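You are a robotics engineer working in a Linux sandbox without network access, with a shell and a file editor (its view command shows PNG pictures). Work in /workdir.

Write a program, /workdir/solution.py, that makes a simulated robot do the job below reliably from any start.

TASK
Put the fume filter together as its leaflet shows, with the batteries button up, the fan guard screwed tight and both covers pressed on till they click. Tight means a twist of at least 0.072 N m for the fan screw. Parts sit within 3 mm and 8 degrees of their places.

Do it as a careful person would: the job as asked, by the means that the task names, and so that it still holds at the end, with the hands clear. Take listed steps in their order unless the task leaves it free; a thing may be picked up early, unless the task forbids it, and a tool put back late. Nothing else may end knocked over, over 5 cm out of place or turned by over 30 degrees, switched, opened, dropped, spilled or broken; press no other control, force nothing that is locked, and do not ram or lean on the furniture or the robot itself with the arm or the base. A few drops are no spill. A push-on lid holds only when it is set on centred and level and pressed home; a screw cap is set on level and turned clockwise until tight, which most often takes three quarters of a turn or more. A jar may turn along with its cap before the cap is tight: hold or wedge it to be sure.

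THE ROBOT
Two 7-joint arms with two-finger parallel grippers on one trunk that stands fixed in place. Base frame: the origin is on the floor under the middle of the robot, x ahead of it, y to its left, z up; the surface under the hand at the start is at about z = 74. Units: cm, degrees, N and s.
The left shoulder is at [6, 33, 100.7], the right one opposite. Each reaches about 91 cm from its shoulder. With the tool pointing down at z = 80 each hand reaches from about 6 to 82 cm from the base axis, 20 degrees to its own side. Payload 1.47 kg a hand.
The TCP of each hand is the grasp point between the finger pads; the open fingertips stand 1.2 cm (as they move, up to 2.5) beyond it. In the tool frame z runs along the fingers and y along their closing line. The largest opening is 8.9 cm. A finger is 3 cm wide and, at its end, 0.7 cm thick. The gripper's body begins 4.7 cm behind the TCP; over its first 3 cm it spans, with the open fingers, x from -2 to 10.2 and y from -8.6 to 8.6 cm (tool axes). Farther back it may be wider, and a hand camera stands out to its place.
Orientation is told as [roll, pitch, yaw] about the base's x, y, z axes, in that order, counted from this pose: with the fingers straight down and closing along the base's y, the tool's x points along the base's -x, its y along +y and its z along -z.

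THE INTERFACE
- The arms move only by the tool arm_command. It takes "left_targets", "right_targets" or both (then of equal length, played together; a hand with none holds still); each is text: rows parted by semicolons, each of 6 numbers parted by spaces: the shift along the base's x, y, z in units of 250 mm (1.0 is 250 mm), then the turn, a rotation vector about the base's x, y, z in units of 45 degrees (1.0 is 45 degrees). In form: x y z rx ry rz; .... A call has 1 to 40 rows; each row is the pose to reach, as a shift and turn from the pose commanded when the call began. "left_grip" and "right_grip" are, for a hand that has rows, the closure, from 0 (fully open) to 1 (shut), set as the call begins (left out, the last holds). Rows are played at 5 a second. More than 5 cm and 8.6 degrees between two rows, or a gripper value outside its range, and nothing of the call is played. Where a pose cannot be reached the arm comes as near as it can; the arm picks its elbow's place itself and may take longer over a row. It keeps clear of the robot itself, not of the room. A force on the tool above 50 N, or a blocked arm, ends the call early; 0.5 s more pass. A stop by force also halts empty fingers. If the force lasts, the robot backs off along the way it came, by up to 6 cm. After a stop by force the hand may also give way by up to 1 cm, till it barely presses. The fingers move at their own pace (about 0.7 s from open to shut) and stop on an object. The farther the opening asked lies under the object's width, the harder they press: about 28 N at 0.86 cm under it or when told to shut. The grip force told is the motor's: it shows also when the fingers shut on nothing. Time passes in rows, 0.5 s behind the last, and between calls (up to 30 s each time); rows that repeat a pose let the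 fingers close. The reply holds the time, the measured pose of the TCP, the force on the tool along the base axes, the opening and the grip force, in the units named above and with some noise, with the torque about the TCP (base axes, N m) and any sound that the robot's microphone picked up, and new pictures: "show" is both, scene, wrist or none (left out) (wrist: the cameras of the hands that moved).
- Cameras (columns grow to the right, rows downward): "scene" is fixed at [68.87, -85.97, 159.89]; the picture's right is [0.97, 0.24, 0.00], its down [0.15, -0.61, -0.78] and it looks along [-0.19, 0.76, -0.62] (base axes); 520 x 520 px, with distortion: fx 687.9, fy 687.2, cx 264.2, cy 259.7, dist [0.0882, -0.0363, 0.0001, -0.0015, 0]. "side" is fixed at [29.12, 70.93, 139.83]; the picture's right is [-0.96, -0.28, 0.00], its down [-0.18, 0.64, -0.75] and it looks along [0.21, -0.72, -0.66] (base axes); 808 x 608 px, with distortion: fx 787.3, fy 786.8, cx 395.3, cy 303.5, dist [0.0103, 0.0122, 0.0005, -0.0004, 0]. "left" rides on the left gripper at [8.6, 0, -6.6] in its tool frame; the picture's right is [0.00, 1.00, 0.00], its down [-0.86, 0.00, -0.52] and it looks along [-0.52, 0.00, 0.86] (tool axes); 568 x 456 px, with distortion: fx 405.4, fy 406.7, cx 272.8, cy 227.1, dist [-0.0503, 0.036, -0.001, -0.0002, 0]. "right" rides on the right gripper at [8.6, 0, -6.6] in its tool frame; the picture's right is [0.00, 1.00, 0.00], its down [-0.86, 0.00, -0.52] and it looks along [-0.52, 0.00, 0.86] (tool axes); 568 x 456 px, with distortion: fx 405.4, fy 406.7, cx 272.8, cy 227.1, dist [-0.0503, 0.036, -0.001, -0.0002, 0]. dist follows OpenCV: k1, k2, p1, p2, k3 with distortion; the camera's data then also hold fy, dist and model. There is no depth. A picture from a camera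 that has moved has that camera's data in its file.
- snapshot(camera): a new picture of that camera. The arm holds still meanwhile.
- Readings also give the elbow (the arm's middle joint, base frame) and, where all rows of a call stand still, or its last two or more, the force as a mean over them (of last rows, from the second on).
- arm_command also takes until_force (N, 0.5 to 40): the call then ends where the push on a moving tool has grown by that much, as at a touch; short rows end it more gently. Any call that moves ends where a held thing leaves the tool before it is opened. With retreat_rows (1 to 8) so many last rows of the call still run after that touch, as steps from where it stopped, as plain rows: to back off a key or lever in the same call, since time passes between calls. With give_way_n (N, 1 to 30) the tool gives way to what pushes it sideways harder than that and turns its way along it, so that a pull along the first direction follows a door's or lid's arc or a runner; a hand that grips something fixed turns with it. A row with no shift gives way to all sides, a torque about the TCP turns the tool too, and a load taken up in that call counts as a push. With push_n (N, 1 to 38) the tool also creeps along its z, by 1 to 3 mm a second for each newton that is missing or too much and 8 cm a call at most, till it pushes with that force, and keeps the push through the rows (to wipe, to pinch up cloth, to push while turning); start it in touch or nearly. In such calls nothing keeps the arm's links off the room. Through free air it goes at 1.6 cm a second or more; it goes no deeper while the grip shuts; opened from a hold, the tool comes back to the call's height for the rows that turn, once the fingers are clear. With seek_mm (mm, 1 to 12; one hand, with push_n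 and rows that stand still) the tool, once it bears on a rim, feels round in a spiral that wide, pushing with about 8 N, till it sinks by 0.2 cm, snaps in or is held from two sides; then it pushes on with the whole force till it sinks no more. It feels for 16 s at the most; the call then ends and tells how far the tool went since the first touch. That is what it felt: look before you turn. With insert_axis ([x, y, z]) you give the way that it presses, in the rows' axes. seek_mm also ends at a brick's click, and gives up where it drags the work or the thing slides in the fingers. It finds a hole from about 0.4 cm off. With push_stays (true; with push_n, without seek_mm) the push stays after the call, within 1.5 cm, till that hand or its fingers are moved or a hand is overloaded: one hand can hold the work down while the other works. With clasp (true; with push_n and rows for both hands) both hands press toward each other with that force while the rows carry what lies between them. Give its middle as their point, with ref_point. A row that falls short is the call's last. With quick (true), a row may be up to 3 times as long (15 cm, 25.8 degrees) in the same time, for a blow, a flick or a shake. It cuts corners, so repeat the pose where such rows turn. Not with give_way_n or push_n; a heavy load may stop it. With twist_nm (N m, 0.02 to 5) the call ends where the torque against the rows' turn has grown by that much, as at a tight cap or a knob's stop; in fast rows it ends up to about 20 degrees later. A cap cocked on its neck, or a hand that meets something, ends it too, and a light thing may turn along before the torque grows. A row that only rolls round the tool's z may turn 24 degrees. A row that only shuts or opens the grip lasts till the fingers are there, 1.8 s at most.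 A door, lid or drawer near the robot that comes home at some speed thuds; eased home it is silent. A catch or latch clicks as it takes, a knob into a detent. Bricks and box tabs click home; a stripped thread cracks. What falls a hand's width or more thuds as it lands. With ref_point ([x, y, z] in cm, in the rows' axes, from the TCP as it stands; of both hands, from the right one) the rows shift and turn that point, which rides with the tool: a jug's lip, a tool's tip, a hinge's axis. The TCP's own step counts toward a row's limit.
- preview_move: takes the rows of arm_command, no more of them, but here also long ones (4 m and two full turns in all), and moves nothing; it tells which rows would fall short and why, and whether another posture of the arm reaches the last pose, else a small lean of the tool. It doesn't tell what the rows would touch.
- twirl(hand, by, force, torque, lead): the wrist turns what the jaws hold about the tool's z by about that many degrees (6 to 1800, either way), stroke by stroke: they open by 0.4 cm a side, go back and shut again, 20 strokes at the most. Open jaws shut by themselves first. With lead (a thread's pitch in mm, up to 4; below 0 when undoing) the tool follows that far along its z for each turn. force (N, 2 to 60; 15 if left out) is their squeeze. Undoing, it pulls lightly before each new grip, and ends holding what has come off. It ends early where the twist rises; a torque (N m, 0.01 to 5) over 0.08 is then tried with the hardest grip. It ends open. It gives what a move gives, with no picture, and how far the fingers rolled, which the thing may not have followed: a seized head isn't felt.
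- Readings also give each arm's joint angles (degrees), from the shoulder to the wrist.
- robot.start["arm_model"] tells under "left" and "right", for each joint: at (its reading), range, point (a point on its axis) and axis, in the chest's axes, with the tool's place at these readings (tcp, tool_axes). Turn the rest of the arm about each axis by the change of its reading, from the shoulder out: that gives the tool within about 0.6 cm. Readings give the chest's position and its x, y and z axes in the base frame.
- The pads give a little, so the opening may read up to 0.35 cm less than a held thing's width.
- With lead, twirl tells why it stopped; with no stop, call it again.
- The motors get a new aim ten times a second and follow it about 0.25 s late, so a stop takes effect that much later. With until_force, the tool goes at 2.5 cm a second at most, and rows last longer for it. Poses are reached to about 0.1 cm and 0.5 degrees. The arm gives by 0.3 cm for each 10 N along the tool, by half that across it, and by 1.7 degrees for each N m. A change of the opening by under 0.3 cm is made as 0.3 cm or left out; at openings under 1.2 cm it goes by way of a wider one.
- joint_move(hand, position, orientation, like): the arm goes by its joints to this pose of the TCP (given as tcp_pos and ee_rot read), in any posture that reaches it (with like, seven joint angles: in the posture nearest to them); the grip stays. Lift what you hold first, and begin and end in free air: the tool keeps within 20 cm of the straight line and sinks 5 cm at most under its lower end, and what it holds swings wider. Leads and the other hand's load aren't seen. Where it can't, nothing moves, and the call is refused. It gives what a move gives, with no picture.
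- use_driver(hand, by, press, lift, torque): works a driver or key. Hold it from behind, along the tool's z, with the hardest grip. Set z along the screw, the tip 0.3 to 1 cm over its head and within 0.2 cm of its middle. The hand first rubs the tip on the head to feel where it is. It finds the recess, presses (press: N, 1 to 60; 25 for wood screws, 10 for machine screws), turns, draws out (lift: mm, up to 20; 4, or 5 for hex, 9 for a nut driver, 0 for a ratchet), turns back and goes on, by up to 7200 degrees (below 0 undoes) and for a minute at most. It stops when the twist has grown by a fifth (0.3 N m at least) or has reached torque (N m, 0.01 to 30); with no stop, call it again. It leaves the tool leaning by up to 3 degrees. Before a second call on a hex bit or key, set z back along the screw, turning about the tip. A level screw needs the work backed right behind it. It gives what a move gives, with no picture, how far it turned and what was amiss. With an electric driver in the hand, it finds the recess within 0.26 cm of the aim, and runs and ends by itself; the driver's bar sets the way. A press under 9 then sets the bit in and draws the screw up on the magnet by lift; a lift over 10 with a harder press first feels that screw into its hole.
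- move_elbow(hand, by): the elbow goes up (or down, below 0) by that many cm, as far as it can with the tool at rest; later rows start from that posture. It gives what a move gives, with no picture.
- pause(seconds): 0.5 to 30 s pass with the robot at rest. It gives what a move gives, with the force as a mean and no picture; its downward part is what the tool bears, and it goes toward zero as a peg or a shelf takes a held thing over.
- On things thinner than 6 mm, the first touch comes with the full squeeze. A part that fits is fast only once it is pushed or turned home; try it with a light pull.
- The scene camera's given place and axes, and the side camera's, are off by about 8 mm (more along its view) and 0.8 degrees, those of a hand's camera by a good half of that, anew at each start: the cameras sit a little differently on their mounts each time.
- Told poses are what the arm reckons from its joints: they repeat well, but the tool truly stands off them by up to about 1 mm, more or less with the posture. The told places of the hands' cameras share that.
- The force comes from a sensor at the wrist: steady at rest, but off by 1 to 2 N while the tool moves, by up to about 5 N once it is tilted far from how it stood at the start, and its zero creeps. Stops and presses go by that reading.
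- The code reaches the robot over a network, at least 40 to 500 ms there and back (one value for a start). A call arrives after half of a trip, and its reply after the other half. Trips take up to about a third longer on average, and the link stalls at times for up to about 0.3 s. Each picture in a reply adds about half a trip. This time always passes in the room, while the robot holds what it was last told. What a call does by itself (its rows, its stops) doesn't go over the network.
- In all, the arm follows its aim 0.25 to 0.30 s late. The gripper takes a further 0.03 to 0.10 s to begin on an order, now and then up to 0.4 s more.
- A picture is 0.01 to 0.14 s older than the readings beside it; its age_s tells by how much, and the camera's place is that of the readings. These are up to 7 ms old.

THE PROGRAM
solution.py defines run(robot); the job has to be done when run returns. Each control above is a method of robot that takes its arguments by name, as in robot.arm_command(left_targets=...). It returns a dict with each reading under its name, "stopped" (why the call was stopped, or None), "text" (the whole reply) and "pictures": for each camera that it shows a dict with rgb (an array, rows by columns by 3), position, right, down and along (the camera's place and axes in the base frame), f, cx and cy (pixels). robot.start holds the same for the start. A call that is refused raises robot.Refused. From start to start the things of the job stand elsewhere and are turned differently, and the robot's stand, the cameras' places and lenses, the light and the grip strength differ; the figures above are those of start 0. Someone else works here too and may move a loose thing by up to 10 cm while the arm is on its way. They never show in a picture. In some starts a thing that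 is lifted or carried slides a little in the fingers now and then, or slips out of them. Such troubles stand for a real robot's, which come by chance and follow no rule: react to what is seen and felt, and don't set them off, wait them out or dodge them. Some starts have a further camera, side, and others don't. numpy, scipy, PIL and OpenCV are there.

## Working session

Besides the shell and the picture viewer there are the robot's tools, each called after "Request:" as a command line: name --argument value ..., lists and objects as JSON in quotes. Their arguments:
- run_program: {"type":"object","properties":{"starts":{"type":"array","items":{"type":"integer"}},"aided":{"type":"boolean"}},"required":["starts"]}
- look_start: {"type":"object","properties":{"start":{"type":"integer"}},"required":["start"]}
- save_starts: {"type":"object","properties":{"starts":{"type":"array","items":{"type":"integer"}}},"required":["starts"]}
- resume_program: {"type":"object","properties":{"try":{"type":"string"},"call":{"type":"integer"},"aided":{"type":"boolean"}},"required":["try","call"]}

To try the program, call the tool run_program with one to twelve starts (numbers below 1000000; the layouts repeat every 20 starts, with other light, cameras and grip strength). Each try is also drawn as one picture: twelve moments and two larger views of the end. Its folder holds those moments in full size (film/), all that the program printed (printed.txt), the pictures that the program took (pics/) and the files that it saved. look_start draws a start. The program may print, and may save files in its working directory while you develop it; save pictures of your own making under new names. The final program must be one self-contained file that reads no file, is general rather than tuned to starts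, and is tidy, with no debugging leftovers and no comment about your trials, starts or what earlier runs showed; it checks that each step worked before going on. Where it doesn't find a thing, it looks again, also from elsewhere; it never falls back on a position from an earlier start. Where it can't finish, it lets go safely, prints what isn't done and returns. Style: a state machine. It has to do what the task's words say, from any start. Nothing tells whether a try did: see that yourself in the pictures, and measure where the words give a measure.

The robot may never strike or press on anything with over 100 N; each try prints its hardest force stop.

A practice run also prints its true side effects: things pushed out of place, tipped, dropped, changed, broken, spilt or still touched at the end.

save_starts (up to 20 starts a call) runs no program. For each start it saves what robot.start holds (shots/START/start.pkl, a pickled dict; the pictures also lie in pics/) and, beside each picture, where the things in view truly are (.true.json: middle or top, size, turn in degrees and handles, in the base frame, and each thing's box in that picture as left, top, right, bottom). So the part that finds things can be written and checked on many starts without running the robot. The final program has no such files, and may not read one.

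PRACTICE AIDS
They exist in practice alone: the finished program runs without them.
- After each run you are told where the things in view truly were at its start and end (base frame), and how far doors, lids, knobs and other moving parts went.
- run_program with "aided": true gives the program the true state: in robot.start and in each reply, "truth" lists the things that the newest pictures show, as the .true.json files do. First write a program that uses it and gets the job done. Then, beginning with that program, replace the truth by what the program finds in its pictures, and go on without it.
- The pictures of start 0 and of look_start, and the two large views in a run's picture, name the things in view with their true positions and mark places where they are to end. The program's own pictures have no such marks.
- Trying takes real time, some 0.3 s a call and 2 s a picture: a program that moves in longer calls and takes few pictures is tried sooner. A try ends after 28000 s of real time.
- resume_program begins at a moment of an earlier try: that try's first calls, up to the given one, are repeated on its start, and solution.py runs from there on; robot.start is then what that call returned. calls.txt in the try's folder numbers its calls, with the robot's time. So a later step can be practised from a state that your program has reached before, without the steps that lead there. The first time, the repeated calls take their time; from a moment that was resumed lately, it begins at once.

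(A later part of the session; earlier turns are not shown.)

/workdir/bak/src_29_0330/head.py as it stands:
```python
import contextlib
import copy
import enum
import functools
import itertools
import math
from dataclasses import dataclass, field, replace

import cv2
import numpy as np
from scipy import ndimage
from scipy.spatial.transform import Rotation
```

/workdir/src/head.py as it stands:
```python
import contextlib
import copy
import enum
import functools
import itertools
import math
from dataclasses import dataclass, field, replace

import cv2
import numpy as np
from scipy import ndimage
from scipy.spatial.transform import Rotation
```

```bash
cd /workdir; cat src/f_search.py
```

```text
# --------------------------------------------------------------------------- finding the parts

class Trouble(Exception):
    """A step did not work out."""


class NoWay(Trouble):
    """The arm cannot get to a pose."""


class World:
    """What is known of the bench."""

    def __init__(self):
        self.housing = self.leaflet = None
        self.parts = []
        self.mishaps = []          # the transfers in which taking a part has failed
        self.guard_missed = False  # whether a view has lately failed to show the guard in its seat

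    def level(self, height):
        return self.housing[2, 3] + height

    def loose(self, kind):
        return [part for part in self.parts if part.kind is kind and not part.fitted]

    def follow(self, views, without=None, screens=Boxes()):
        """Brings the place of the board, with all that is on it, up to date from views of the housing."""
        edges = sum((part.kind.edges.at(inverse(self.housing) @ part.pose) for part in self.parts
                     if part.fitted and part.kind not in (SCREW, DRIVER) and part is not without), HOUSING_EDGES)
        fit = refit(views, edges, self.housing, (0.15, 0.15, 1e-3, 1e-3, 1e-3, 0.25), self.screens(without) + screens)
        note("housing", six(inverse(self.housing) @ fit.pose), round(fit.share, 2), fit.count); show(views[-1], edges, fit.pose, "housing")  #DEV
        if fit.share > 0.5 and fit.count > 50:
            for part in self.parts:
                part.pose = fit.pose @ inverse(self.housing) @ part.pose
            self.housing = fit.pose

    def screw_hole(self, screw, views, screens=Boxes()):
        """The top of the guard's hole that is nearest to a pose, as the views show it; None where
        they do not show the guard."""
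        guard = next(part for part in self.parts if part.kind is GUARD)
        fit = refit(views, GUARD.edges, guard.pose, (0.15, 0.15, 0.03, 0.2, 0.2, 1),
                    self.screens(guard) + screens)
        note("guard", six(inverse(guard.pose) @ fit.pose), round(fit.share, 2), fit.count); show(views[0], GUARD.edges, fit.pose, "guard")  #DEV
        if fit.share < 0.45:
            self.guard_missed = True
            return None
        holes = place(fit.pose, [(0, side * SCREW_Y, GUARD.size[2] / 2) for side in (1, -1)])
        return min(holes, key=lambda hole: np.linalg.norm(hole - screw[:3, 3]))

    def has_screw(self, seat, views):
        """Whether the views show a screw's seat, and none of them shows it empty."""
        shown = [(view, hole) for view in views if (hole := self.screw_hole(seat, [view])) is not None]
        return bool(shown) and not any(looks_empty(view, hole) for view, hole in shown)

    def stands_plainly(self, part):
        """Whether a part stands upright on the board, with its middle well within the edge."""
        pose = inverse(self.housing) @ part.pose
        return (pose[2, 2] > 0.999 and abs(pose[2, 3] - part.kind.size[2] / 2 - BOARD_TOP) < 0.2
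                and (pose[:2, 3] - 1 > BOARD[::2]).all() and (pose[:2, 3] + 1 < BOARD[1::2]).all())

    def fixtures(self, without=None):
        """The blocks, the housing and the parts that are in their seats."""
        return sum((part.boxes for part in self.parts if part.fitted and part is not without),
                   (HOUSING_BOXES + BLOCK_BOXES).at(self.housing))

    def things(self, without=None):
        """All that stands on the bench."""
        boxes = self.fixtures(without) + LEAFLET_BOXES.at(self.leaflet)
        return sum((part.boxes for part in self.parts if not part.fitted and part is not without), boxes)

    def screens(self, without=None):
        """What may hide a part's edges."""
        return (self.things(without) + BOARD_BOXES.at(self.housing)).grown(-0.08)

    def floor(self, points, without=None):
        """The height of what lies under each point, loose parts aside."""
        x, y, _ = np.moveaxis(place(inverse(self.housing), points), -1, 0)
        corners = (self.fixtures(without).at(inverse(self.housing)) + BOARD_BOXES).corners()
        height = np.full(x.shape, TABLE_TOP)
        for low, high in zip(corners.min(1), corners.max(1)):
            over = (x > low[0]) & (x < high[0]) & (y > low[1]) & (y < high[1])
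            height[over] = np.maximum(height[over], high[2])
        return self.level(height)

    def within(self, points):
        """Which points lie on or round the board, and before the leaflet."""
        x, y, _ = np.moveaxis(place(inverse(self.housing), points), -1, 0)
        along, _, before = np.moveaxis(place(inverse(self.leaflet), points), -1, 0)
        return ((x > BOARD[0] - 12) & (x < BOARD[1] + 14) & (y > BOARD[2] - 5) & (y < BOARD[3] + 12)
                & ((before > 0.1) | (np.abs(along) > LEAFLET_WIDTH / 2 + 1)))


class Shades:
    """For each pixel of a view, from 0 to 1, how well it fits the look of each kind of part."""

    def __init__(self, view, world):
        self.free = view.free > 0
        self.greener, self.bluer = np.moveaxis(view.tint - view.mount.white.astype(np.float32), 2, 0).copy()
        self.light = np.log(view.soft.max(2) + 10)
        plain = np.log(view.rgb.mean(2) + 10)
        self.detail = np.abs(cv2.GaussianBlur(plain, (0, 0), 0.6) - cv2.GaussianBlur(plain, (0, 0), 1.6))
        self.scale = view.focal[0] / (view.eye[2] - world.level(BOARD_TOP))  # pixels to a cm
        self.housing = view.outline(HOUSING_BOXES.at(world.housing)) > 0
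        self.wood = view.covered(BOARD_BOXES.at(world.housing)) & ~self.housing
        self.table = ~(self.wood | self.housing | view.covered(LEAFLET_BOXES.at(world.leaflet)))

    def usual(self, image, surface):
        chosen = surface & self.free
        return np.percentile(image[chosen], 60) if chosen.any() else 0.0

    def thin(self, image, across):
        """By how much streaks and spots up to so many cm across stand over their ground."""
        disc = cv2.getStructuringElement(cv2.MORPH_ELLIPSE, (2 * round(across * self.scale / 2) + 1,) * 2)
        return cv2.morphologyEx(image, cv2.MORPH_TOPHAT, disc)

    def green(self):
        return ramp(self.greener - 0.6 * self.bluer, 0.13, 0.24) * ramp(self.greener, 0.06, 0.18)

    def blue(self):
        return ramp(self.bluer, 0.28, 0.45) * ramp(self.bluer - self.greener, 0.1, 0.25)

    def yellow(self):
        return ramp(self.bluer - 1.3 * self.greener, -0.38, -0.58)

    def orange(self):
        return ramp(self.greener - 0.25 * self.bluer, -0.14, -0.22)

    def grey(self):
        """Neither coloured nor wood."""
        wood = min(self.usual(self.bluer, self.wood), -0.3)
        return (ramp(self.bluer, wood + 0.05, wood + 0.2) * (1 - self.blue)
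                * ramp(self.greener - self.bluer, 0.3, 0.2) * (1 - self.green))

    def dark(self):
        darker = self.wood.astype(np.float32)
        for surface in (self.housing, self.table):
            darker[surface] = ramp(self.light[surface] - self.usual(self.light, surface), -0.1, -0.45)
        return self.grey * darker

    def grille(self):
        slots = cv2.GaussianBlur(self.thin(-self.light, 0.6), (0, 0), 0.4 * self.scale)
        return ramp(slots, 0.03, 0.15) * cv2.GaussianBlur(self.grey, (0, 0), 0.4 * self.scale)

    def shiny(self):
        detail = cv2.GaussianBlur(self.detail, (0, 0), 1.1)
        busy = ramp(detail - 1.3 * np.median(detail), 0.003, 0.025)
        corners = cv2.cornerMinEigenVal(self.light, 2 * round(0.8 * self.scale) + 1)
        compact = ramp(np.sqrt(np.maximum(corners, 0)) * self.scale, 0.08, 0.25)  # no part of a long line
        gleam = np.where(self.wood, self.thin(self.bluer, 1.5), 0.5 * self.thin(self.light, 1.3))
        return compact * (0.4 * busy + 0.6 * ramp(gleam, 0.03, 0.25) * np.minimum(1, 0.3 + 2 * busy))


def off_rest(kind, pose):
    """How many degrees a pose leans from the nearest in which the part rests on a level surface."""
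    return angle_between(nearest_up(kind, pose), pose[2, :3])


def nearest_up(kind, pose):
    """The part's own axis that would point up if it settled from this pose."""
    if kind.is_round:
        ups = [np.r_[unit(pose[2, :2] + 1e-9) * np.linalg.norm(rest[2, :2]), rest[2, 2]] for rest in kind.rests]
    else:
        ups = [(rest @ spin)[2, :3] for rest in kind.rests for spin in kind.turns]
    return max(ups, key=lambda up: up @ pose[2, :3])


def is_level(kind, pose):
    return off_rest(kind, pose) < 3


class Search:
    """Looks for one kind of part in some views: first by its colours, then by its edges."""

    def __init__(self, world, kind, views, without=None):
        self.world, self.kind, self.views, self.without = world, kind, views, without
        self.screens = world.screens(without)
        self.votes = {view: self.votes_of(view, kind.colours) for view in views}

    def votes_of(self, view, colours):
        """For each pixel, from -1 to 1, whether it shows such a part; 0 where it cannot tell."""
        view.shades = view.shades or Shades(view, self.world)
        likeness = np.max([getattr(view.shades, colour) for colour in colours], 0)
        known = sum((part.boxes for part in self.world.parts if part is not self.without),
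                    BLOCK_BOXES.at(self.world.housing))
        clear = view.free * (1 - view.outline(known.grown(0.1)))
        return cv2.GaussianBlur(((2 * likeness - 1) * clear).astype(np.float32), (0, 0), 0.8)

    def seeds(self, most, thorough):
        """The patches that look most like the part: a point of each, and from where it was seen."""
        found, span = [], sorted(self.kind.size)[1]
        for view in self.views:
            votes = self.votes[view] if thorough else (
                self.votes_of(view, self.kind.colours[:1]) * (view.shades.wood + 0.6 * view.shades.table))
            votes = np.maximum(votes, 0)[::2, ::2]
            blur = max(0.25 * span, 0.35) * view.shades.scale / 2
            weight = cv2.GaussianBlur(votes, (0, 0), blur) - 0.8 * cv2.GaussianBlur(votes, (0, 0), 3 * blur)
            peaks = (weight == ndimage.maximum_filter(weight, int(2 * blur) + 3)) & (weight > 0.02)
            pixels = [2 * pixel for pixel in np.argwhere(peaks)[:, ::-1] if view.inside(2 * pixel, 12)]
            for column, row in pixels:
                point = view.on_level((column, row), self.world.level(BOARD_TOP + min(self.kind.size) / 2))[0]
                found.append((weight[row // 2, column // 2], point, view.eye))
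        seeds = []
        for _, point, eye in sorted(found, key=lambda entry: -entry[0]):
            if self.world.within(point) and all(np.linalg.norm(point - other) > 0.4 * span + 1 for other, _ in seeds):
                seeds.append((point, eye))
        return seeds[:most]

    def best_views(self, point, most=4):
        """The nearest views that show a point."""
        shown = [view for view in self.views if view.inside(view.project(point), 15)
                 and not (view.fingers() + self.screens).hide(view.eye, point[None])[0]]
        return sorted(shown, key=lambda view: np.linalg.norm(view.eye - point))[:most]

    def attitudes(self, leaning):
        """Rotations to try: the part's rests, or else the leans between them, at all yaws."""
        kind = self.kind
        if leaning:
            leans = (22, 45, 68) + (112, 135) * (kind in (SCREW, DRIVER))
            rests = [turn(axis, lean) for axis in (Y, X)[:2 - kind.is_round] for lean in leans]
        else:
            rests = kind.rests[:2 if kind.is_round else 3]
        upright = [kind.is_round and abs(rest[2, 2]) > 0.99 for rest in rests]
        whole = leaning or kind in (SCREW, DRIVER)
        return [turn(Z, yaw) @ rest for rest, same in zip(rests, upright)
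                for yaw in range(0, 1 if same else 360 if whole else 180, 15 if leaning else 10)]

    def levels(self, point, eye):
        """The heights of the surfaces on which a part that is seen along this ray may rest."""
        heights = self.world.level(np.arange(TABLE_TOP, 4, 0.5))
        ray = eye + np.outer((heights - eye[2]) / (point[2] - eye[2]), point - eye)
        points = ray[:, None] + 1.2 * compass(4)
        floors = self.world.floor(points, self.without)
        over = points[..., 2] - floors
        return np.unique(np.round(floors[(over > 0) & (over < max(self.kind.size) / 2 + 0.5)], 2))[:3]

    def evidence(self, pose, view, shifts, edges=None):
        """How well a view bears out a pose, for each of some shifts of it:
        by the given edges alone, else by all of the part's edges and colours."""
        middle, trust = pose[:3, 3], 0.0 if edges else self.kind.trust
        edges, skin = (edges or self.kind.edges).at(pose), self.kind.skin @ pose[:3, :3].T
        areas = skin[:, 1] @ unit(view.eye - middle)
        some, patches = (np.flatnonzero(shown) for shown in (edges.facing(view.eye), areas > 0))
        some, patches = some[::1 + len(some) // 70], patches[::1 + len(patches) // 50]
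        points, count = np.r_[edges.points[some], middle + skin[patches, 0]], len(some)
        pixels = view.project(points)
        ways = view.project(points[:count] + 0.01 * edges.ways[some]) - pixels[:count]
        layers = np.round(np.arctan2(ways[:, 0], -ways[:, 1]) * 8 / np.pi).astype(int) % 8
        shown = view.inside(pixels) & ~self.screens.hide(view.eye, points + 0.03 * (view.eye - points))
        moves = view.project(middle + shifts) - view.project(middle)
        columns, rows = (np.clip((pixels[:, None, k] + moves[:, k] + 0.5).astype(int), 0, view.size[k] - 1)
                         for k in (0, 1))
        shown = shown[:, None] * view.free[rows, columns]
        edged = view.slopes[layers[:, None], rows[:count], columns[:count]].astype(float) * shown[:count]
        coloured = self.votes[view][rows[count:], columns[count:]] * shown[count:]
        return edged.sum(0) / max(count, 1) + trust * areas[patches] @ coloured / (areas[patches].sum() + 1e-6)

    def guesses(self, point, eye, views, leaning, most=5):
        """The poses near a seed that the views bear out best."""
        steps = np.linspace(-1, 1, 17) * (0.4 + max(self.kind.size) / 4.5)
        shifts = np.array([(x, y, 0) for x in steps for y in steps])
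        found = []
        for level, attitude in itertools.product(self.levels(point, eye), self.attitudes(leaning)):
            height = level - place(attitude, self.kind.hull)[:, 2].min()
            pose = placed_at(attitude, eye + (point - eye) * (height - eye[2]) / (point[2] - eye[2]))
            merits = sum(self.evidence(pose, view, shifts) for view in views)
            found.append((merits.max(), shift(*shifts[merits.argmax()]) @ pose))
        found.sort(key=lambda entry: -entry[0])
        return [pose for merit, pose in found[:most] if merit > 0.6 * found[0][0]]

    def polished(self, pose, views, leaning):
        """A guess moved in ever smaller steps to where the evidence is greatest, and its merit."""
        slants = range(-leaning, leaning + 1)
        ways = np.array(list(itertools.product(range(-3, 4), range(-3, 4), slants)))
        for size in (1.0, 0.6, 0.35, 0.2):
            tries, shifts = [], 0.1 * size * ways
            for yaw, lean in itertools.product((0, -1, 1), slants):
                spin = turn(Z, 5 * size * yaw) @ turn(np.cross(Z, pose[:3, 2]) + 1e-9, 9 * size * lean)
                turned = placed_at(spin @ pose, pose[:3, 3])
                merits = sum(self.evidence(turned, view, shifts) for view in views) / len(views)
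                tries.append((merits.max(), shift(*shifts[merits.argmax()]) @ turned))
            merit, pose = max(tries, key=lambda entry: entry[0])
        ends = np.outer((-2.7, 2.7), unit(pose[:3, 2] * (1, 1, 0) + 1e-9))
        beyond = sum(self.evidence(pose, view, ends) for view in views) / len(views)
        return pose, 2 * (merit - max(0.0, beyond.max()))  # a rib or a line of print runs on past its ends

    def marked(self, edges, pose, views):
        """Some edges at a pose, with what the views show near them."""
        return Fit(pose, [find_marks(view, edges, pose, 3, self.screens + view.fingers()) for view in views])

    def proof(self, pose, views):
        """From 0 to 1, how plainly the views show both the head and the shank of a screw."""
        head, shank = (np.mean([self.evidence(pose, view, np.zeros((1, 3)), edges) for view in views])
                       for edges in (HEAD_EDGES, SHANK_EDGES))
        fit = self.marked(SCREW.edges, pose, views)
        return (min(head / 0.21, shank / 0.35, 1) + min(fit.support(1.2) / max(0.6 * fit.count, 1), 1)) / 2

    def levelled(self, pose):
        """The nearest pose in which the part rests on a level surface."""
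        way = pose[:3, :3] @ nearest_up(self.kind, pose)
        level = placed_at(turn(np.cross(way, Z) + 1e-9, angle_between(way, Z)) @ pose, pose[:3, 3])
        floors = self.world.floor(pose[:3, 3] + 0.3 * compass(4), self.without)
        drops = floors - place(level, self.kind.edges.points)[:, 2].min()
        return raised(level, drops[np.abs(drops).argmin()])

    def fitted(self, guess, views, spreads, pivot=None, rounds=NEAR):
        """A guess moved onto the edges in the views, and its merit from 0 to 1."""
        fit = fit_pose(views, self.kind.edges, guess, spreads, rounds, self.screens, pivot)
        skin, votes, areas = self.kind.skin @ fit.pose[:3, :3].T, 0.0, 1e-6
        for view in views:
            pixels = view.project(fit.pose[:3, 3] + skin[:, 0])
            shown = np.maximum(skin[:, 1] @ unit(view.eye - fit.pose[:3, 3]), 0) * view.inside(pixels)
            votes, areas = votes + shown @ view.sample(pixels[None], self.votes[view])[0], areas + shown.sum()
        return fit.pose, fit.share * (0.75 + 0.25 * votes / areas)

    def track(self, pose, views):
        """A known pose brought up to date, and its merit. Its height and lean are kept."""
        if self.kind is SCREW:
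            return self.polished(pose, views, False)
        lean = 0.03 if is_level(self.kind, pose) and self.kind is not DRIVER else 2.0
        yaw = 0.01 if self.kind.is_round and abs(pose[2, 2]) > 0.99 else 6.0
        return self.fitted(pose, views, (0.4, 0.4, 0.01 + lean / 20, lean, lean, yaw))

    def refined(self, guess, views):
        """The best pose near a guess, and its merit; lying level unless the views speak against it."""
        if self.kind is SCREW:
            pose, merit = self.polished(guess, views, not is_level(SCREW, guess))
        else:
            pose, merit = self.fitted(guess, views, (0.4, 0.4, 0.15, 5, 5, 8))
        level = self.levelled(pose)
        found = [] if is_level(self.kind, pose) and distance(level, pose) < 0.35 else [(pose, merit)]
        if off_rest(self.kind, pose) < 20:
            found.append(self.track(level, views))
        if self.kind is SCREW:
            found = [(pose, merit * ramp(self.proof(pose, views), 0.65, 0.95)) for pose, merit in found]
        return max(found, key=self.rank)

    def rank(self, entry):
        """A merit, less what makes the pose unlikely."""
        kind, (pose, merit) = self.kind, entry
        sunk = (kind.bulk or kind.boxes).at(pose).grown(-0.2).gap(self.screens) < 0
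        if sunk or kind.boxes.at(pose).gap(self.screens + BENCH_BOXES.at(self.world.housing)) > 0.5:
            return merit - 1
        vain = sum(distance(pose, mishap.pose) < 1 for mishap in self.world.mishaps)
        return (merit - 0.07 * (vain + (not is_level(kind, pose)))
                - 0.05 * (abs(nearest_up(kind, pose)[2] ** 2 - kind.rests[0][2, 2] ** 2) > 0.5))

    def righted(self, pose, views):
        """The pose or its turn upside down, whichever the telling edges bear out better."""
        def telling(candidate):
            fit = self.marked(self.kind.tell, candidate, views)
            return fit.support(1.5) - 0.4 * fit.count + candidate[2, 2]
        flips = [] if self.kind in (SCREW, DRIVER) else [pose @ UPSIDE_DOWN]
        return max([pose] + flips, key=telling)

    def around(self, point, eye, thorough=True, hints=()):
        """The best pose near a seed and its rank, or None. Hints are poses that the part may be near."""
        views = self.best_views(point)
        if not views:
            return None
        found = [self.refined(self.fitted(hint, views, (1, 1, 1, 15, 15, 15), rounds=WIDE)[0], views)
                 for hint in hints if self.kind is not SCREW]
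        found += [self.refined(guess, views) for guess in self.guesses(point, eye, views[:3], False)]
        if max(map(self.rank, found), default=0.0) < 0.72 and (thorough or len(self.levels(point, eye)) != 1):
            found += [self.refined(guess, views) for guess in self.guesses(point, eye, views[:3], True)]
        best = max(found, key=self.rank, default=None)
        return best and (best[0], self.rank(best) - 0.2 * (len(views) == 1))

    def best(self, thorough, shunned=()):
        """The likeliest pose of such a part and its rank, or None."""
        found = []
        for point, eye in self.seeds(12 if thorough else 6, thorough):
            entry = self.around(point, eye, thorough)
            if entry and all(distance(entry[0], pose) > 1.5 for pose in shunned):
                found.append(entry)
                if entry[1] > 0.6 and is_level(self.kind, entry[0]):
                    break
        return likeliest(found)

    def near(self, point, hints):
        """The likeliest pose of such a part at or round a point and its rank, or None."""
        found = self.around(point, self.views[0].eye, True, hints)
        return found if found and found[1] > 0.6 else likeliest((found, self.best(True)))

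    def misses(self, pose):
        """Whether the views show a pose's place, but no such part there."""
        views = self.best_views(pose[:3, 3])
        return bool(views) and self.track(pose, views)[1] < 0.25

    def in_stand(self):
        """The likeliest pose of the driver in its stand, where it may lean a little, and its merit."""
        tip = self.world.housing @ STAND @ shift(z=DRIVER_TIP)
        views = self.best_views(place(tip, -2 * DRIVER_TIP * Z))
        if not views:
            return self.world.housing @ STAND, 0.0
        leans = [UPRIGHT] + [turn(axis, 3) for axis in compass(4)]
        return likeliest(self.fitted(tip @ lean @ turn(Z, yaw) @ shift(z=-DRIVER_TIP), views,
                                     (0.05, 0.05, 0.03, 2, 2, 10), tip)
                         for lean in leans for yaw in range(-20, 160, 30))


def likeliest(entries):
    return max(filter(None, entries), key=lambda entry: entry[1], default=None)


def looks_empty(view, hole):
    """Whether a screw hole in the guard shows as a dark spot."""
    inside, around = (view.sample(view.project(hole + points)[None], view.soft)[0].mean(1)
                      for points in (np.r_[0.08 * compass(12), 0.2 * compass(12)], 0.55 * compass(24)))
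    note("hole", round(np.percentile(inside, 85) / np.percentile(around, 60), 2))  #DEV
    return np.percentile(inside, 85) < 0.78 * np.percentile(around, 60)
```

```bash
cd /workdir; cat src/c_vision.py; cat tmp/h_b.py; cat tmp/hd.py
```

```text
# --------------------------------------------------------------------------- pictures and edges

@dataclass
class Mount:
    """How a hand's camera, fingers and base stand off their told poses, and the camera's cast."""
    camera: np.ndarray = field(default_factory=lambda: np.eye(4))
    tool: np.ndarray = field(default_factory=lambda: np.eye(4))
    base: np.ndarray = field(default_factory=lambda: np.eye(4))
    white: np.ndarray = field(default_factory=lambda: np.zeros(2))


def ramp(values, none, full):
    return np.clip((values - none) / (full - none), 0, 1)


class View:
    """One picture of a hand camera, with where it was taken."""

    def __init__(self, picture, width, mount):
        self.width, self.mount, self.shades = width, mount, None
        self.rgb = picture["rgb"].astype(np.float32)
        self.soft = cv2.GaussianBlur(self.rgb, (0, 0), 1.0)
        self.told = frame(picture["along"], picture["down"], picture["position"])
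        self.focal = np.array([picture["f"], picture.get("fy", picture["f"])])
        self.centre = np.array([picture["cx"], picture["cy"]])
        self.dist = np.array(picture.get("dist", np.zeros(5)), float)
        self.size = np.array(self.rgb.shape[1::-1])

    @property
    def pose(self):
        return self.mount.base @ self.told @ self.mount.camera

    @property
    def tool(self):
        return self.mount.base @ self.told @ inverse(LENS) @ self.mount.tool

    @property
    def eye(self):
        return self.pose[:3, 3]

    def project(self, points, camera=None):
        local = place(inverse(self.pose if camera is None else camera), points)
        flat = np.clip(local[..., :2] / np.maximum(local[..., 2:], 0.5), -1.5, 1.5)
        x, y = flat[..., 0], flat[..., 1]
        k1, k2, p1, p2, k3 = self.dist
        r2 = x * x + y * y
        radial = 1 + r2 * (k1 + r2 * (k2 + r2 * k3))
        bent = np.stack([x * radial + 2 * p1 * x * y + p2 * (r2 + 2 * x * x),
                         y * radial + 2 * p2 * x * y + p1 * (r2 + 2 * y * y)], -1)
        return bent * self.focal + self.centre

    def rays(self, pixels):
        matrix = np.array([[self.focal[0], 0, self.centre[0]],
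                           [0, self.focal[1], self.centre[1]], [0, 0, 1]])
        flat = cv2.undistortPoints(np.reshape(pixels, (-1, 1, 2)).astype(float), matrix, self.dist)
        return unit(np.c_[flat[:, 0], np.ones(len(flat))]) @ self.pose[:3, :3].T

    def on_level(self, pixels, height):
        """Where the pixels' rays meet a level plane."""
        rays = self.rays(pixels)
        return self.eye + rays * (height - self.eye[2]) / np.minimum(rays[:, 2:], -0.05)

    def sample(self, pixels, image=None):
        pixels = pixels.astype(np.float32)
        return cv2.remap(self.rgb if image is None else image, pixels[..., 0], pixels[..., 1],
                         cv2.INTER_LINEAR, borderMode=cv2.BORDER_REPLICATE)

    def inside(self, pixels, border=4):
        return ((pixels > border) & (pixels < self.size - 1 - border)).all(-1)

    def fingers(self, margin=0.2):
        width = round(self.width + 0.2, 2)  # their inner faces are known better than the rest
        inner, tip = width / 2, fingertip(width)
        links = Boxes.spanning(*((-1.6, 1.6, side * inner, side * (inner + 2), tip - 6, tip - 3.5)
                                 for side in (-1, 1)))
        return (finger_boxes(width) + links).grown(margin).at(self.tool)

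    def as_from(self, other):
        """This picture as if it were taken from another's place: true for what the hand holds."""
        twin = copy.copy(self)
        twin.told = other.told
        return twin

    def outline(self, boxes):
        """A mask of the pixels that the boxes cover."""
        mask = np.zeros(self.rgb.shape[:2], np.uint8)
        for corners in self.project(boxes.corners()):
            cv2.fillConvexPoly(mask, cv2.convexHull(np.round(corners).astype(np.int32)), 1)
        return mask

    def free(self):
        """A mask of the pixels that the hand's own fingers leave free."""
        return 1 - self.outline(self.fingers())

    @property
    def tint(self):
        """How much greener and how much bluer than red each pixel is."""
        logs = np.log(self.soft + 4)
        return logs[..., 1:] - logs[..., :1]

    def slopes(self):
        """For each of eight directions, how clearly the picture changes along it, from -1 to 1."""
        logs = np.log(self.soft + 20)
        across, down = (cv2.Sobel(logs, -1, dx, 1 - dx, scale=0.125) for dx in (1, 0))
        steep = np.array([np.sqrt(((x * across + y * down) ** 2).mean(2))
                          for x, y, _ in compass(16)[:8].astype(np.float32)])
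        steep *= (steep / (steep.max(0) + 1e-6)) ** 6
        clear = np.array([cv2.GaussianBlur(layer / (layer + 0.02), (0, 0), 1.2) for layer in steep])
        return (clear - 0.6 * clear.mean(0)).astype(np.float16)

    def ground(self):
        """The rays of every fourth pixel, as a picture."""
        columns, rows = np.meshgrid(*(np.arange(1.5, end, 4) for end in self.size))
        return self.rays(np.stack([columns, rows], -1)).reshape(*rows.shape, 3)

    def covered(self, boxes):
        """A coarse mask of the pixels that boxes cover, however far these reach out of the picture."""
        hidden = boxes.hide(self.eye, self.eye + 200 * self.ground.reshape(-1, 3))
        return cv2.resize(hidden.reshape(self.ground.shape[:2]).astype(np.float32), self.size) > 0.5


class Edges:
    """Points on edges: each with the edge's way, the normals of the two faces that meet
    there, and the way to its darker side (zero where either side may be darker).
    Between the facets of a round wall an edge shows only as part of the outline.
    The core is a part of the body that may hide some of its own edges."""

    def __init__(self, rows=(), core=None):
        self.rows, self.core = np.reshape(rows, (-1, 5, 3)).astype(float), core
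        self.points, self.ways, self.first, self.second, self.dark = self.rows.swapaxes(0, 1)

    def __add__(self, other):
        return Edges(np.r_[self.rows, other.rows], self.core or other.core)

    def at(self, pose):
        rows = self.rows @ pose[:3, :3].T
        rows[:, 0] += pose[:3, 3]
        return Edges(rows, self.core and self.core.at(pose))

    def facing(self, eye):
        """Which of the edges the body itself leaves in sight."""
        sight = unit(eye - self.points)
        first, second = (self.first * sight).sum(1), (self.second * sight).sum(1)
        bend = 1 - (self.first * self.second).sum(1)
        shown = np.where((bend > 1e-6) & (bend < 0.2), first * second < 0, np.maximum(first, second) > 0.08)
        shown &= np.abs((self.ways * sight).sum(1)) < 0.97
        if self.core:
            shown[shown] = ~self.core.hide(eye, self.points[shown])
        return shown

    @classmethod
    def line(cls, start, end, first, second, dark=(0, 0, 0), spacing=0.25):
        way = np.subtract(end, start)
        length = np.linalg.norm(way)
        inset = min(0.15 / length, 0.3)
        steps = np.linspace(inset, 1 - inset, max(2, round(length / spacing)))
        return cls([(start + step * way, way / length, first, second, dark) for step in steps])

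    @classmethod
    def ring(cls, middle, radius, dark=0.0, normal=Z, rim=False):
        """A level circle; dark is 1 where its inside is darker, -1 where its outside is."""
        return cls([(middle + radius * out, np.cross(Z, out), normal, out if rim else normal,
                     -dark * out) for out in compass(max(14, round(radius * 25)))])

    @classmethod
    def wall(cls, radius, low, high, dark=0.0, spacing=0.25):
        """A round wall about the z axis, dark as for a ring."""
        outs, edges = compass(36), cls()
        for one, two in zip(outs, np.roll(outs, 1, 0)):
            out = unit(one + two)
            edges += cls.line(radius * out + low * Z, radius * out + high * Z, one, two,
                              -dark * out, spacing)
        return edges

    @classmethod
    def cylinder(cls, radius, low, high, spacing=0.25):
        return (cls.wall(radius, low, high, spacing=spacing) + cls.ring(high * Z, radius, rim=True)
                + cls.ring(low * Z, radius, normal=-Z, rim=True))

    @classmethod
    def skin(cls, loops, borders):
        """A smooth body through loops of points, which run anticlockwise and from below.
        borders gives the darker side for the loops at which its colour changes."""
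        along, upward = np.roll(loops, -1, 1) - loops, np.diff(loops, axis=0)
        faces, none = unit(np.cross(along[:-1] + along[1:], upward)), np.zeros_like(upward)
        middles, along = loops + along / 2, unit(along)
        hoops = np.stack([middles[1:-1], along[1:-1], faces[1:], faces[:-1], none[1:]], 2)
        edges = (cls(np.stack([loops[:-1] + upward / 2, unit(upward), faces, np.roll(faces, 1, 1), none], 2))
                 + cls(hoops[(faces[1:] * faces[:-1]).sum(2) < 0.9995]))
        for k, dark in borders.items():
            edges += cls(np.stack([middles[k], along[k], faces[k], faces[k], dark * upward[k]], 1))
        return edges

    @classmethod
    def rectangle(cls, middle, length, width, dark=0.0, normal=Z):
        """A level rectangle, dark as for a ring."""
        edges = cls()
        for out, along, reach, half in ((X, Y, length / 2, width / 2), (Y, X, width / 2, length / 2)):
            for side in (-1, 1):
                centre = middle + side * reach * out
                edges += cls.line(centre - half * along, centre + half * along,
                                  normal, normal, -dark * side * out)
        return edges

    @classmethod
    def box(cls, size):
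        half, edges = np.diag(size) / 2, cls()
        for axis in range(3):
            for one, two in itertools.product((-1, 1), repeat=2):
                a, b = one * half[axis - 1], two * half[axis - 2]
                edges += cls.line(a + b - half[axis], a + b + half[axis], unit(a), unit(b))
        return edges


def box_skin(size, spacing=0.55):
    """Patches of a box's surface: their middles, and normals as long as their areas."""
    patches = []
    for axis, side in itertools.product(range(3), (-1, 1)):
        counts = [1 if k == axis else max(2, round(size[k] / spacing)) for k in range(3)]
        steps = [[side / 2] if k == axis else (np.arange(n) + 0.5) / n - 0.5 for k, n in enumerate(counts)]
        normal = side * np.eye(3)[axis] * np.prod(size) / size[axis] / np.prod(counts)
        patches += [(np.multiply(step, size), normal) for step in itertools.product(*steps)]
    return np.array(patches)


def round_skin(radius, low, high, spacing=0.45, ends=True):
    """Patches of a cylinder about the z axis, as box_skin gives them."""
    count, outs = max(2, round((high - low) / spacing)), compass(12)
    patches = [(radius * out + z * Z, out * math.pi * radius * (high - low) / (6 * count))
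               for z in low + (np.arange(count) + 0.5) * (high - low) / count for out in outs]
    return np.array(patches + [(0.7 * radius * out + z * Z, side * Z * math.pi * radius ** 2 / 6)
                               for z, side in ((low, -1), (high, 1)) for out in outs[::2] if ends])


@dataclass
class Marks:
    """Edge points of a model and where they were found in one view."""
    view: View
    points: np.ndarray
    pixels: np.ndarray
    normals: np.ndarray
    weights: np.ndarray

    def errors(self, pose, camera=None):
        """How far the model's points lie off the edges found, in pixels."""
        off = self.view.project(place(pose, self.points), camera) - self.pixels
        return (off * self.normals).sum(1)


def edge_strength(slope, darker):
    """The strength of colour slopes; zero where they darken toward the wrong side."""
    return np.sqrt((slope ** 2).mean(-1)) * (slope.sum(-1) * darker[:, None] <= 0)


def best_slide(view, pixels, normals, darker, slide):
    """The shift of up to slide pixels that lays the whole model best on the picture's edges."""
    steps = np.linspace(-slide, slide, 2 * math.ceil(slide / 1.5) + 1)
    shifts = np.stack(np.meshgrid(steps, steps), -1).reshape(-1, 2)
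    some = slice(None, None, 1 + len(pixels) // 160)
    spots, normals = pixels[some, None] + shifts, normals[some, None]
    slope = (view.sample(spots + 1.2 * normals, view.soft)
             - view.sample(spots - 1.2 * normals, view.soft)) / 2.4
    strength = edge_strength(slope, darker[some])
    merit = (strength / (strength + 3)).mean(0) * (1 - 0.04 * (shifts ** 2).sum(1) / slide ** 2)
    return shifts[merit.argmax()]


def find_marks(view, edges, pose, reach, screens, slide=0):
    """Looks across each visible edge of a model, up to reach pixels, for the picture's edge."""
    seen = edges.at(pose)
    pixels = view.project(seen.points)
    keep = seen.facing(view.eye) & view.inside(pixels)
    keep[keep] = ~screens.hide(view.eye, seen.points[keep])
    if not keep.any():
        return Marks(view, np.zeros((0, 3)), np.zeros((0, 2)), np.zeros((0, 2)), np.zeros(0))
    points, pixels = seen.points[keep], pixels[keep]
    ways = unit(view.project(points + 0.01 * seen.ways[keep]) - pixels)
    normals = ways[:, ::-1] * (1, -1)
    darker = np.sign(((view.project(points + 0.01 * seen.dark[keep]) - pixels) * normals).sum(1))
    if slide:
        pixels = pixels + best_slide(view, pixels, normals, darker, slide)
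    steps = np.arange(-reach - 3, reach + 3.01, 0.5)
    across = pixels[:, None] + steps[None, :, None] * normals[:, None]
    profile = sum(view.sample(across + beside * ways[:, None]) for beside in (-2, -0.7, 0.7, 2)) / 4
    strength = edge_strength(2 * ndimage.gaussian_filter1d(profile, 1.6, axis=1, order=1), darker)
    peaks = (strength >= np.roll(strength, 1, 1)) & (strength > np.roll(strength, -1, 1))
    merit = np.sqrt(strength) * np.exp(-0.8 * (steps / reach) ** 2) * peaks * (np.abs(steps) <= reach)
    best, each = np.clip(merit.argmax(1), 1, len(steps) - 2), np.arange(len(points))
    before, top, after = (strength[each, best + k] for k in (-1, 0, 1))
    offset = steps[best] + 0.25 * np.clip((after - before) / (2 * top - before - after + 1e-6), -1, 1)
    weights = np.clip((top - 0.6) / 2.5, 0, 1) * (merit[each, best] > 0)
    return Marks(view, edges.points[keep], pixels + offset[:, None] * normals, normals, weights)


def robust_solve(errors_of, weights, spreads, scale, prior=None, rounds=3):
    """Gauss-Newton for small steps that make the errors (pixels) least, with outliers
    beyond about scale left out. Each step is drawn to -prior as if known to its spread."""
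    spreads = np.asarray(spreads, float)
    prior = np.zeros(len(spreads)) if prior is None else prior
    errors = errors_of(np.zeros(len(spreads)))
    slopes = np.column_stack([(errors_of(1e-3 * way) - errors) / 1e-3 for way in np.eye(len(spreads))])
    step = np.zeros(len(spreads))
    for _ in range(rounds):
        trust = weights / (1 + ((errors + slopes @ step) / scale) ** 2) ** 2
        step = np.linalg.solve(slopes.T * trust @ slopes + np.diag(spreads ** -2.0),
                               -slopes.T * trust @ errors - prior / spreads ** 2)
    return step


FAR = ((5, 25), (4, 8), (3, 0), (3, 0), (2, 0), (2, 0))  # rounds of a fit: reach and slide
WIDE = ((10, 12), (8, 0), (6, 0), (5, 0), (4, 0), (3, 0))
NEAR = ((4, 7), (4, 0), (3, 0), (2, 0), (2, 0))


@dataclass
class Fit:
    pose: np.ndarray
    marks: list

    @property
    def count(self):
        return sum(len(marks.points) for marks in self.marks)

    def support(self, tolerance):
        """How many of the model's points have an edge within so many pixels."""
        return sum(marks.weights @ (np.abs(marks.errors(self.pose)) < tolerance) for marks in self.marks)

    @property
    def share(self):
        """The share of the model's visible edges that the pictures bear out."""
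        return self.support(0.9) / max(self.count, 12)


def fit_pose(views, edges, guess, spreads, rounds, screens=Boxes(), pivot=None):
    """Moves a model from a guess till its edges lie on the pictures'. The guess is good to its
    spreads along and about the axes of pivot: by default the base's axes at the model's middle."""
    pivot = shift(*guess[:3, 3]) if pivot is None else pivot
    local, step = inverse(pivot) @ guess, np.zeros(6)
    for reach, slide in rounds:
        marks = [find_marks(view, edges, pivot @ nudge(step) @ local, reach, screens + view.fingers(), slide)
                 for view in views]
        step = step + robust_solve(
            lambda more: np.concatenate([m.errors(pivot @ nudge(step + more) @ local) for m in marks]),
            np.concatenate([m.weights for m in marks]), spreads, 30 if slide else reach / 2.5, step)
    return Fit(pivot @ nudge(step) @ local, marks)


def refit(views, edges, guess, spreads, screens):
    """The best fit near a guess or farther along the bench, where the views bear that out better."""
    best = fit_pose(views, edges, guess, spreads, NEAR, screens)
    fits = [fit_pose(views, edges, best.pose @ shift(along), spreads, NEAR[1:], screens)
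            for along in (-0.3, 0.3, -0.6, 0.6)]
    fits.append(fit_pose(views, edges, guess, np.multiply(spreads, (5, 5, 1, 1, 1, 4)), FAR, screens))
    return max([best] + fits, key=lambda fit: fit.share - 0.04 * min(2.0, distance(fit.pose, guess)))
from hd import *
import time
names=[os.path.basename(p) for p in sorted(glob.glob('/workdir/runs/03[12]_*'))]
def search(views,kind,guess,pivot,shifts,spins,depth):
    twist=6 if kind is DRIVER else 0.2
    def tried(way,spin):
        fit=fit_pose(views,kind.edges,pivot@shift(way)@turn(Y,spin)@inverse(pivot)@guess,(0.3,0.03,depth,0.2,0.5,twist),NEAR,pivot=pivot)
        return fit.share-0.1*distance(fit.pose,guess)-0.015*abs(spin),fit
    return max(itertools.starmap(tried,itertools.product(shifts,spins)),key=lambda e:e[0])[1]
T=[]
for c in cases(names):
    rig=c['job'].rig; kind=rig.part.kind
    if kind in (SCREW,): continue
    view=c['views'][-1]; views=[o.as_from(view) for o in c['views']]; guess=view.tool@rig.hold
    grip=view.tool@shift(z=fingertip(view.width)-0.8); twist=6 if kind is DRIVER else 0.2
    firm=fit_pose(views,kind.edges,guess,(0.1,0.03,0.015,0.2,0.3,twist),NEAR[1:],pivot=grip)
    t0=time.time()
    ray=frame(guess[:3,3]-view.eye,view.tool[:3,1],guess[:3,3])
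    free=search(views,kind,guess,ray,np.arange(-3,4)*0.3,(0,-5,5,-10,10),0.025)
    d=lambda f: six(inverse(grip)@f.pose@inverse(guess)@grip)[[0,2,4]]
    zt=[round(float(c['old'][2]+l),2) for l in c['low'][-1:] if abs(l)<0.8]
    s=''
    if zt and c['job'].transfer.grip.tilt<1:
        foot=place(free.pose,-kind.size[2]/2*Z*np.sign(free.pose[2,2])); foot0=place(guess,-kind.size[2]/2*Z*np.sign(guess[2,2]))
        r=unit(foot-view.eye); move=r*(foot0[2]-zt[0]-0.03-foot[2])/r[2]
        g=shift(*move)@free.pose
        pin=search(views,kind,g,placed_at(view.tool,foot+move),(0,),(0,-3,3),0.003); s=f'pin {d(pin)} {pin.share:.2f}'
    if free.share>firm.share+0.08 or firm.share<0.5: print(c['run'][9:],c['n'],rig.arm.hand[0],kind.name[:7],c['state'][:3],'firm',d(firm),round(firm.share,2),'free',d(free),round(free.share,2),'z',zt,s,f'{time.time()-t0:.1f}s',flush=True)
"""dataset of hold checks"""
from rp import *
def cases(names):
    for name in names:
        R=Run(name); truth={}
        if os.path.exists(f'/workdir/runs/{name}/truth.pkl'):
            with open(f'/workdir/runs/{name}/truth.pkl','rb') as f:
                while True:
                    try: n,t=pickle.load(f); truth[n]=t
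                    except EOFError: break
        holds=R.noted('hold '); lows=R.noted('lowered [')
        for (a,st,_),(b,prev) in zip(R.states[1:],[(y[0],x[1]) for x,y in zip(R.states,R.states[2:])]):
            if st not in ('FIT','SET_DOWN','DRIVE') or prev!='TAKE': continue
            h=[(n,l) for n,l in holds if a<n<=b]
            if not h: continue
            n,l=h[0]; job=R.job(a,st)
            v=np.array(l[l.index('[')+1:l.index(']')].split(),float)
            low=[float(x[x.index('[')+1:-1].split()[2]) for m,x in lows if n<m<=(h[1][0] if len(h)>1 else b)]
            yield dict(run=name,n=n,job=job,views=[R.view(k,job) for k in R.looks(n-2,n)],old=v,low=low,state=st,truth=truth.get(n),R=R)
```

```bash
cd /workdir; cat tmp/dev.py tmp/build.py tmp/ed.py; cp -r src bak/src_29_0510
```

```text
import pickle, os, time, io
np.set_printoptions(precision=2, suppress=True, linewidth=200)
LOG = None
T0 = time.time()
CALLS = [0]
def note(*words):
    global LOG
    if LOG is None: LOG = open('log.txt', 'a')
    print(*words, file=LOG, flush=True)
def six(pose):
    return np.r_[pose[:3, 3], rotation_vector(pose)].round(2)
class Spy:
    def __init__(self, robot): self.robot, self.start, self.Refused = robot, robot.start, robot.Refused
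    def __getattr__(self, control):
        def call(**arguments):
            try: r = getattr(self.robot, control)(**arguments)
            except self.Refused as e:
                CALLS[0] += 1; note(f'  #{CALLS[0]} REFUSED {control}', str(e)[:200]); raise
            CALLS[0] += 1
            if control == 'snapshot':
                if r.get('truth'):
                    with open('truth.pkl', 'ab') as f: pickle.dump((CALLS[0], r['truth']), f)
                note(f'  #{CALLS[0]} look {arguments["camera"]}'); return r
            hand = arguments.get('hand') or ('left' if 'left_targets' in arguments else 'right')
            opts = {k.replace(hand + '_', ''): (round(float(v), 3) if isinstance(v, float) else v) for k, v in arguments.items() if not k.endswith('targets') and k not in ('position', 'orientation', 'like', 'hand')}
            rows = arguments.get(hand + '_targets', '').count(';') + 1
            extra = {k: v for k, v in r.items() if not k.startswith(('left_', 'right_', 'chest', 'stopped', 'right ', 'left ')) and k not in ('time', 'text', 'pictures', 'truth') and v}
            g = lambda n: r[hand + '_' + n]
            note(f"  #{CALLS[0]} t={r['time']:.1f} {hand[0]} {control[:9]} n={rows} {opts} p={g('tcp_pos')} r={g('ee_rot')} f={g('force')} w={g('grip_width')} j={np.round(g('joint angles')).astype(int).tolist()}", (r['stopped'] or '').split(';')[0][10:], extra or '')
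            return r
        return call
_look = Arm.look
def look(self):
    view = _look(self); view.name = CALLS[0]; return view
Arm.look = look
SHOWN = []
def show(view, edges, pose, label):
    m = find_marks(view, edges, pose, 2, view.fingers())
    with open('shown.pkl', 'ab') as f:
        pickle.dump((view.name, label, view.project(place(pose, m.points)).astype(np.float32), view.project(pose[:3, 3]), view.width, pose), f)
class Saver(pickle.Pickler):
    def persistent_id(self, o):
        if isinstance(o, Spy): return 'robot'
        if isinstance(o, Kind): return 'K' + o.name
        if isinstance(o, State): return 'S' + o.name
        if isinstance(o, type) and o.__name__ in globals() and o.__module__ == Job.__module__: return 'C' + o.__name__
class Loader(pickle.Unpickler):
    robot = None
    def persistent_load(self, p):
        if p == 'robot': return self.robot
        return {'K': lambda n: [k for k in KINDS if k.name == n][0], 'S': lambda n: State[n], 'C': lambda n: globals()[n]}[p[0]](p[1:])
def checkpoint(job):
    note(f'== {job.state.name} @{CALLS[0]} {job.step.kind.name if job.step else ""} setbacks={job.setbacks} cpu={time.process_time():.0f} wall={time.time()-T0:.0f}')
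    for arm in job.rig.arms.values(): arm.reading = {k: v for k, v in arm.reading.items() if k not in ('pictures', 'truth')}
    with open('states.pkl', 'ab') as f:
        b = io.BytesIO(); Saver(b).dump(job); pickle.dump((CALLS[0], job.state.name, b.getvalue()), f)
def load_job(folder, call, robot=None, name=None):
    with open(f'/workdir/runs/{folder}/states.pkl', 'rb') as f:
        while True:
            n, state, blob = pickle.load(f)
            if n == call and name in (None, state): break
    loader = Loader(io.BytesIO(blob)); loader.robot = robot
    return loader.load()
RESUME = None
def run(robot):
    robot = Spy(robot)
    if RESUME:
        job = load_job(*RESUME[:2], robot); CALLS[0] = RESUME[1]
        job.rig.arm.reading = robot.start
    else:
        job = Job(robot)
    try: job.run()
    except Exception:
        import traceback; note(traceback.format_exc()); raise
    note('END', f'cpu={time.process_time():.0f}')
MOST_SETBACKS = 5
"""build.py final | dev [run call] [extra.py]"""
import glob,sys
src=''.join(open(f).read() for f in ['/workdir/src/head.py']+sorted(glob.glob('/workdir/src/[a-z]_*.py')))
args=sys.argv[2:]
if sys.argv[1]=='final':
    src=''.join(l for l in src.splitlines(True) if '#DEV' not in l)
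else:
    src+=open('/workdir/tmp/dev.py').read()
    for f in [a for a in args if a.endswith('.py')]: src+=open(f).read()
    args=[a for a in args if not a.endswith('.py')]
    if args: src+=f'RESUME = ({args[0]!r}, {args[1]})\n'
open('/workdir/solution.py','w').write(src.rstrip()+'\n')
compile(src,'solution.py','exec'); print(len(src.splitlines()),'lines')
def sub(f,a,b,n=1):
    p='/workdir/src/'+f; s=open(p).read(); assert s.count(a)>=1,(f,a); open(p,'w').write(s.replace(a,b,n))
def between(f,a,z,b):
    """replace from the start of a up to (not including) z"""
    p='/workdir/src/'+f; s=open(p).read(); i=s.index(a); j=s.index(z,i+1) if z else len(s); open(p,'w').write(s[:i]+b+s[j:])
```

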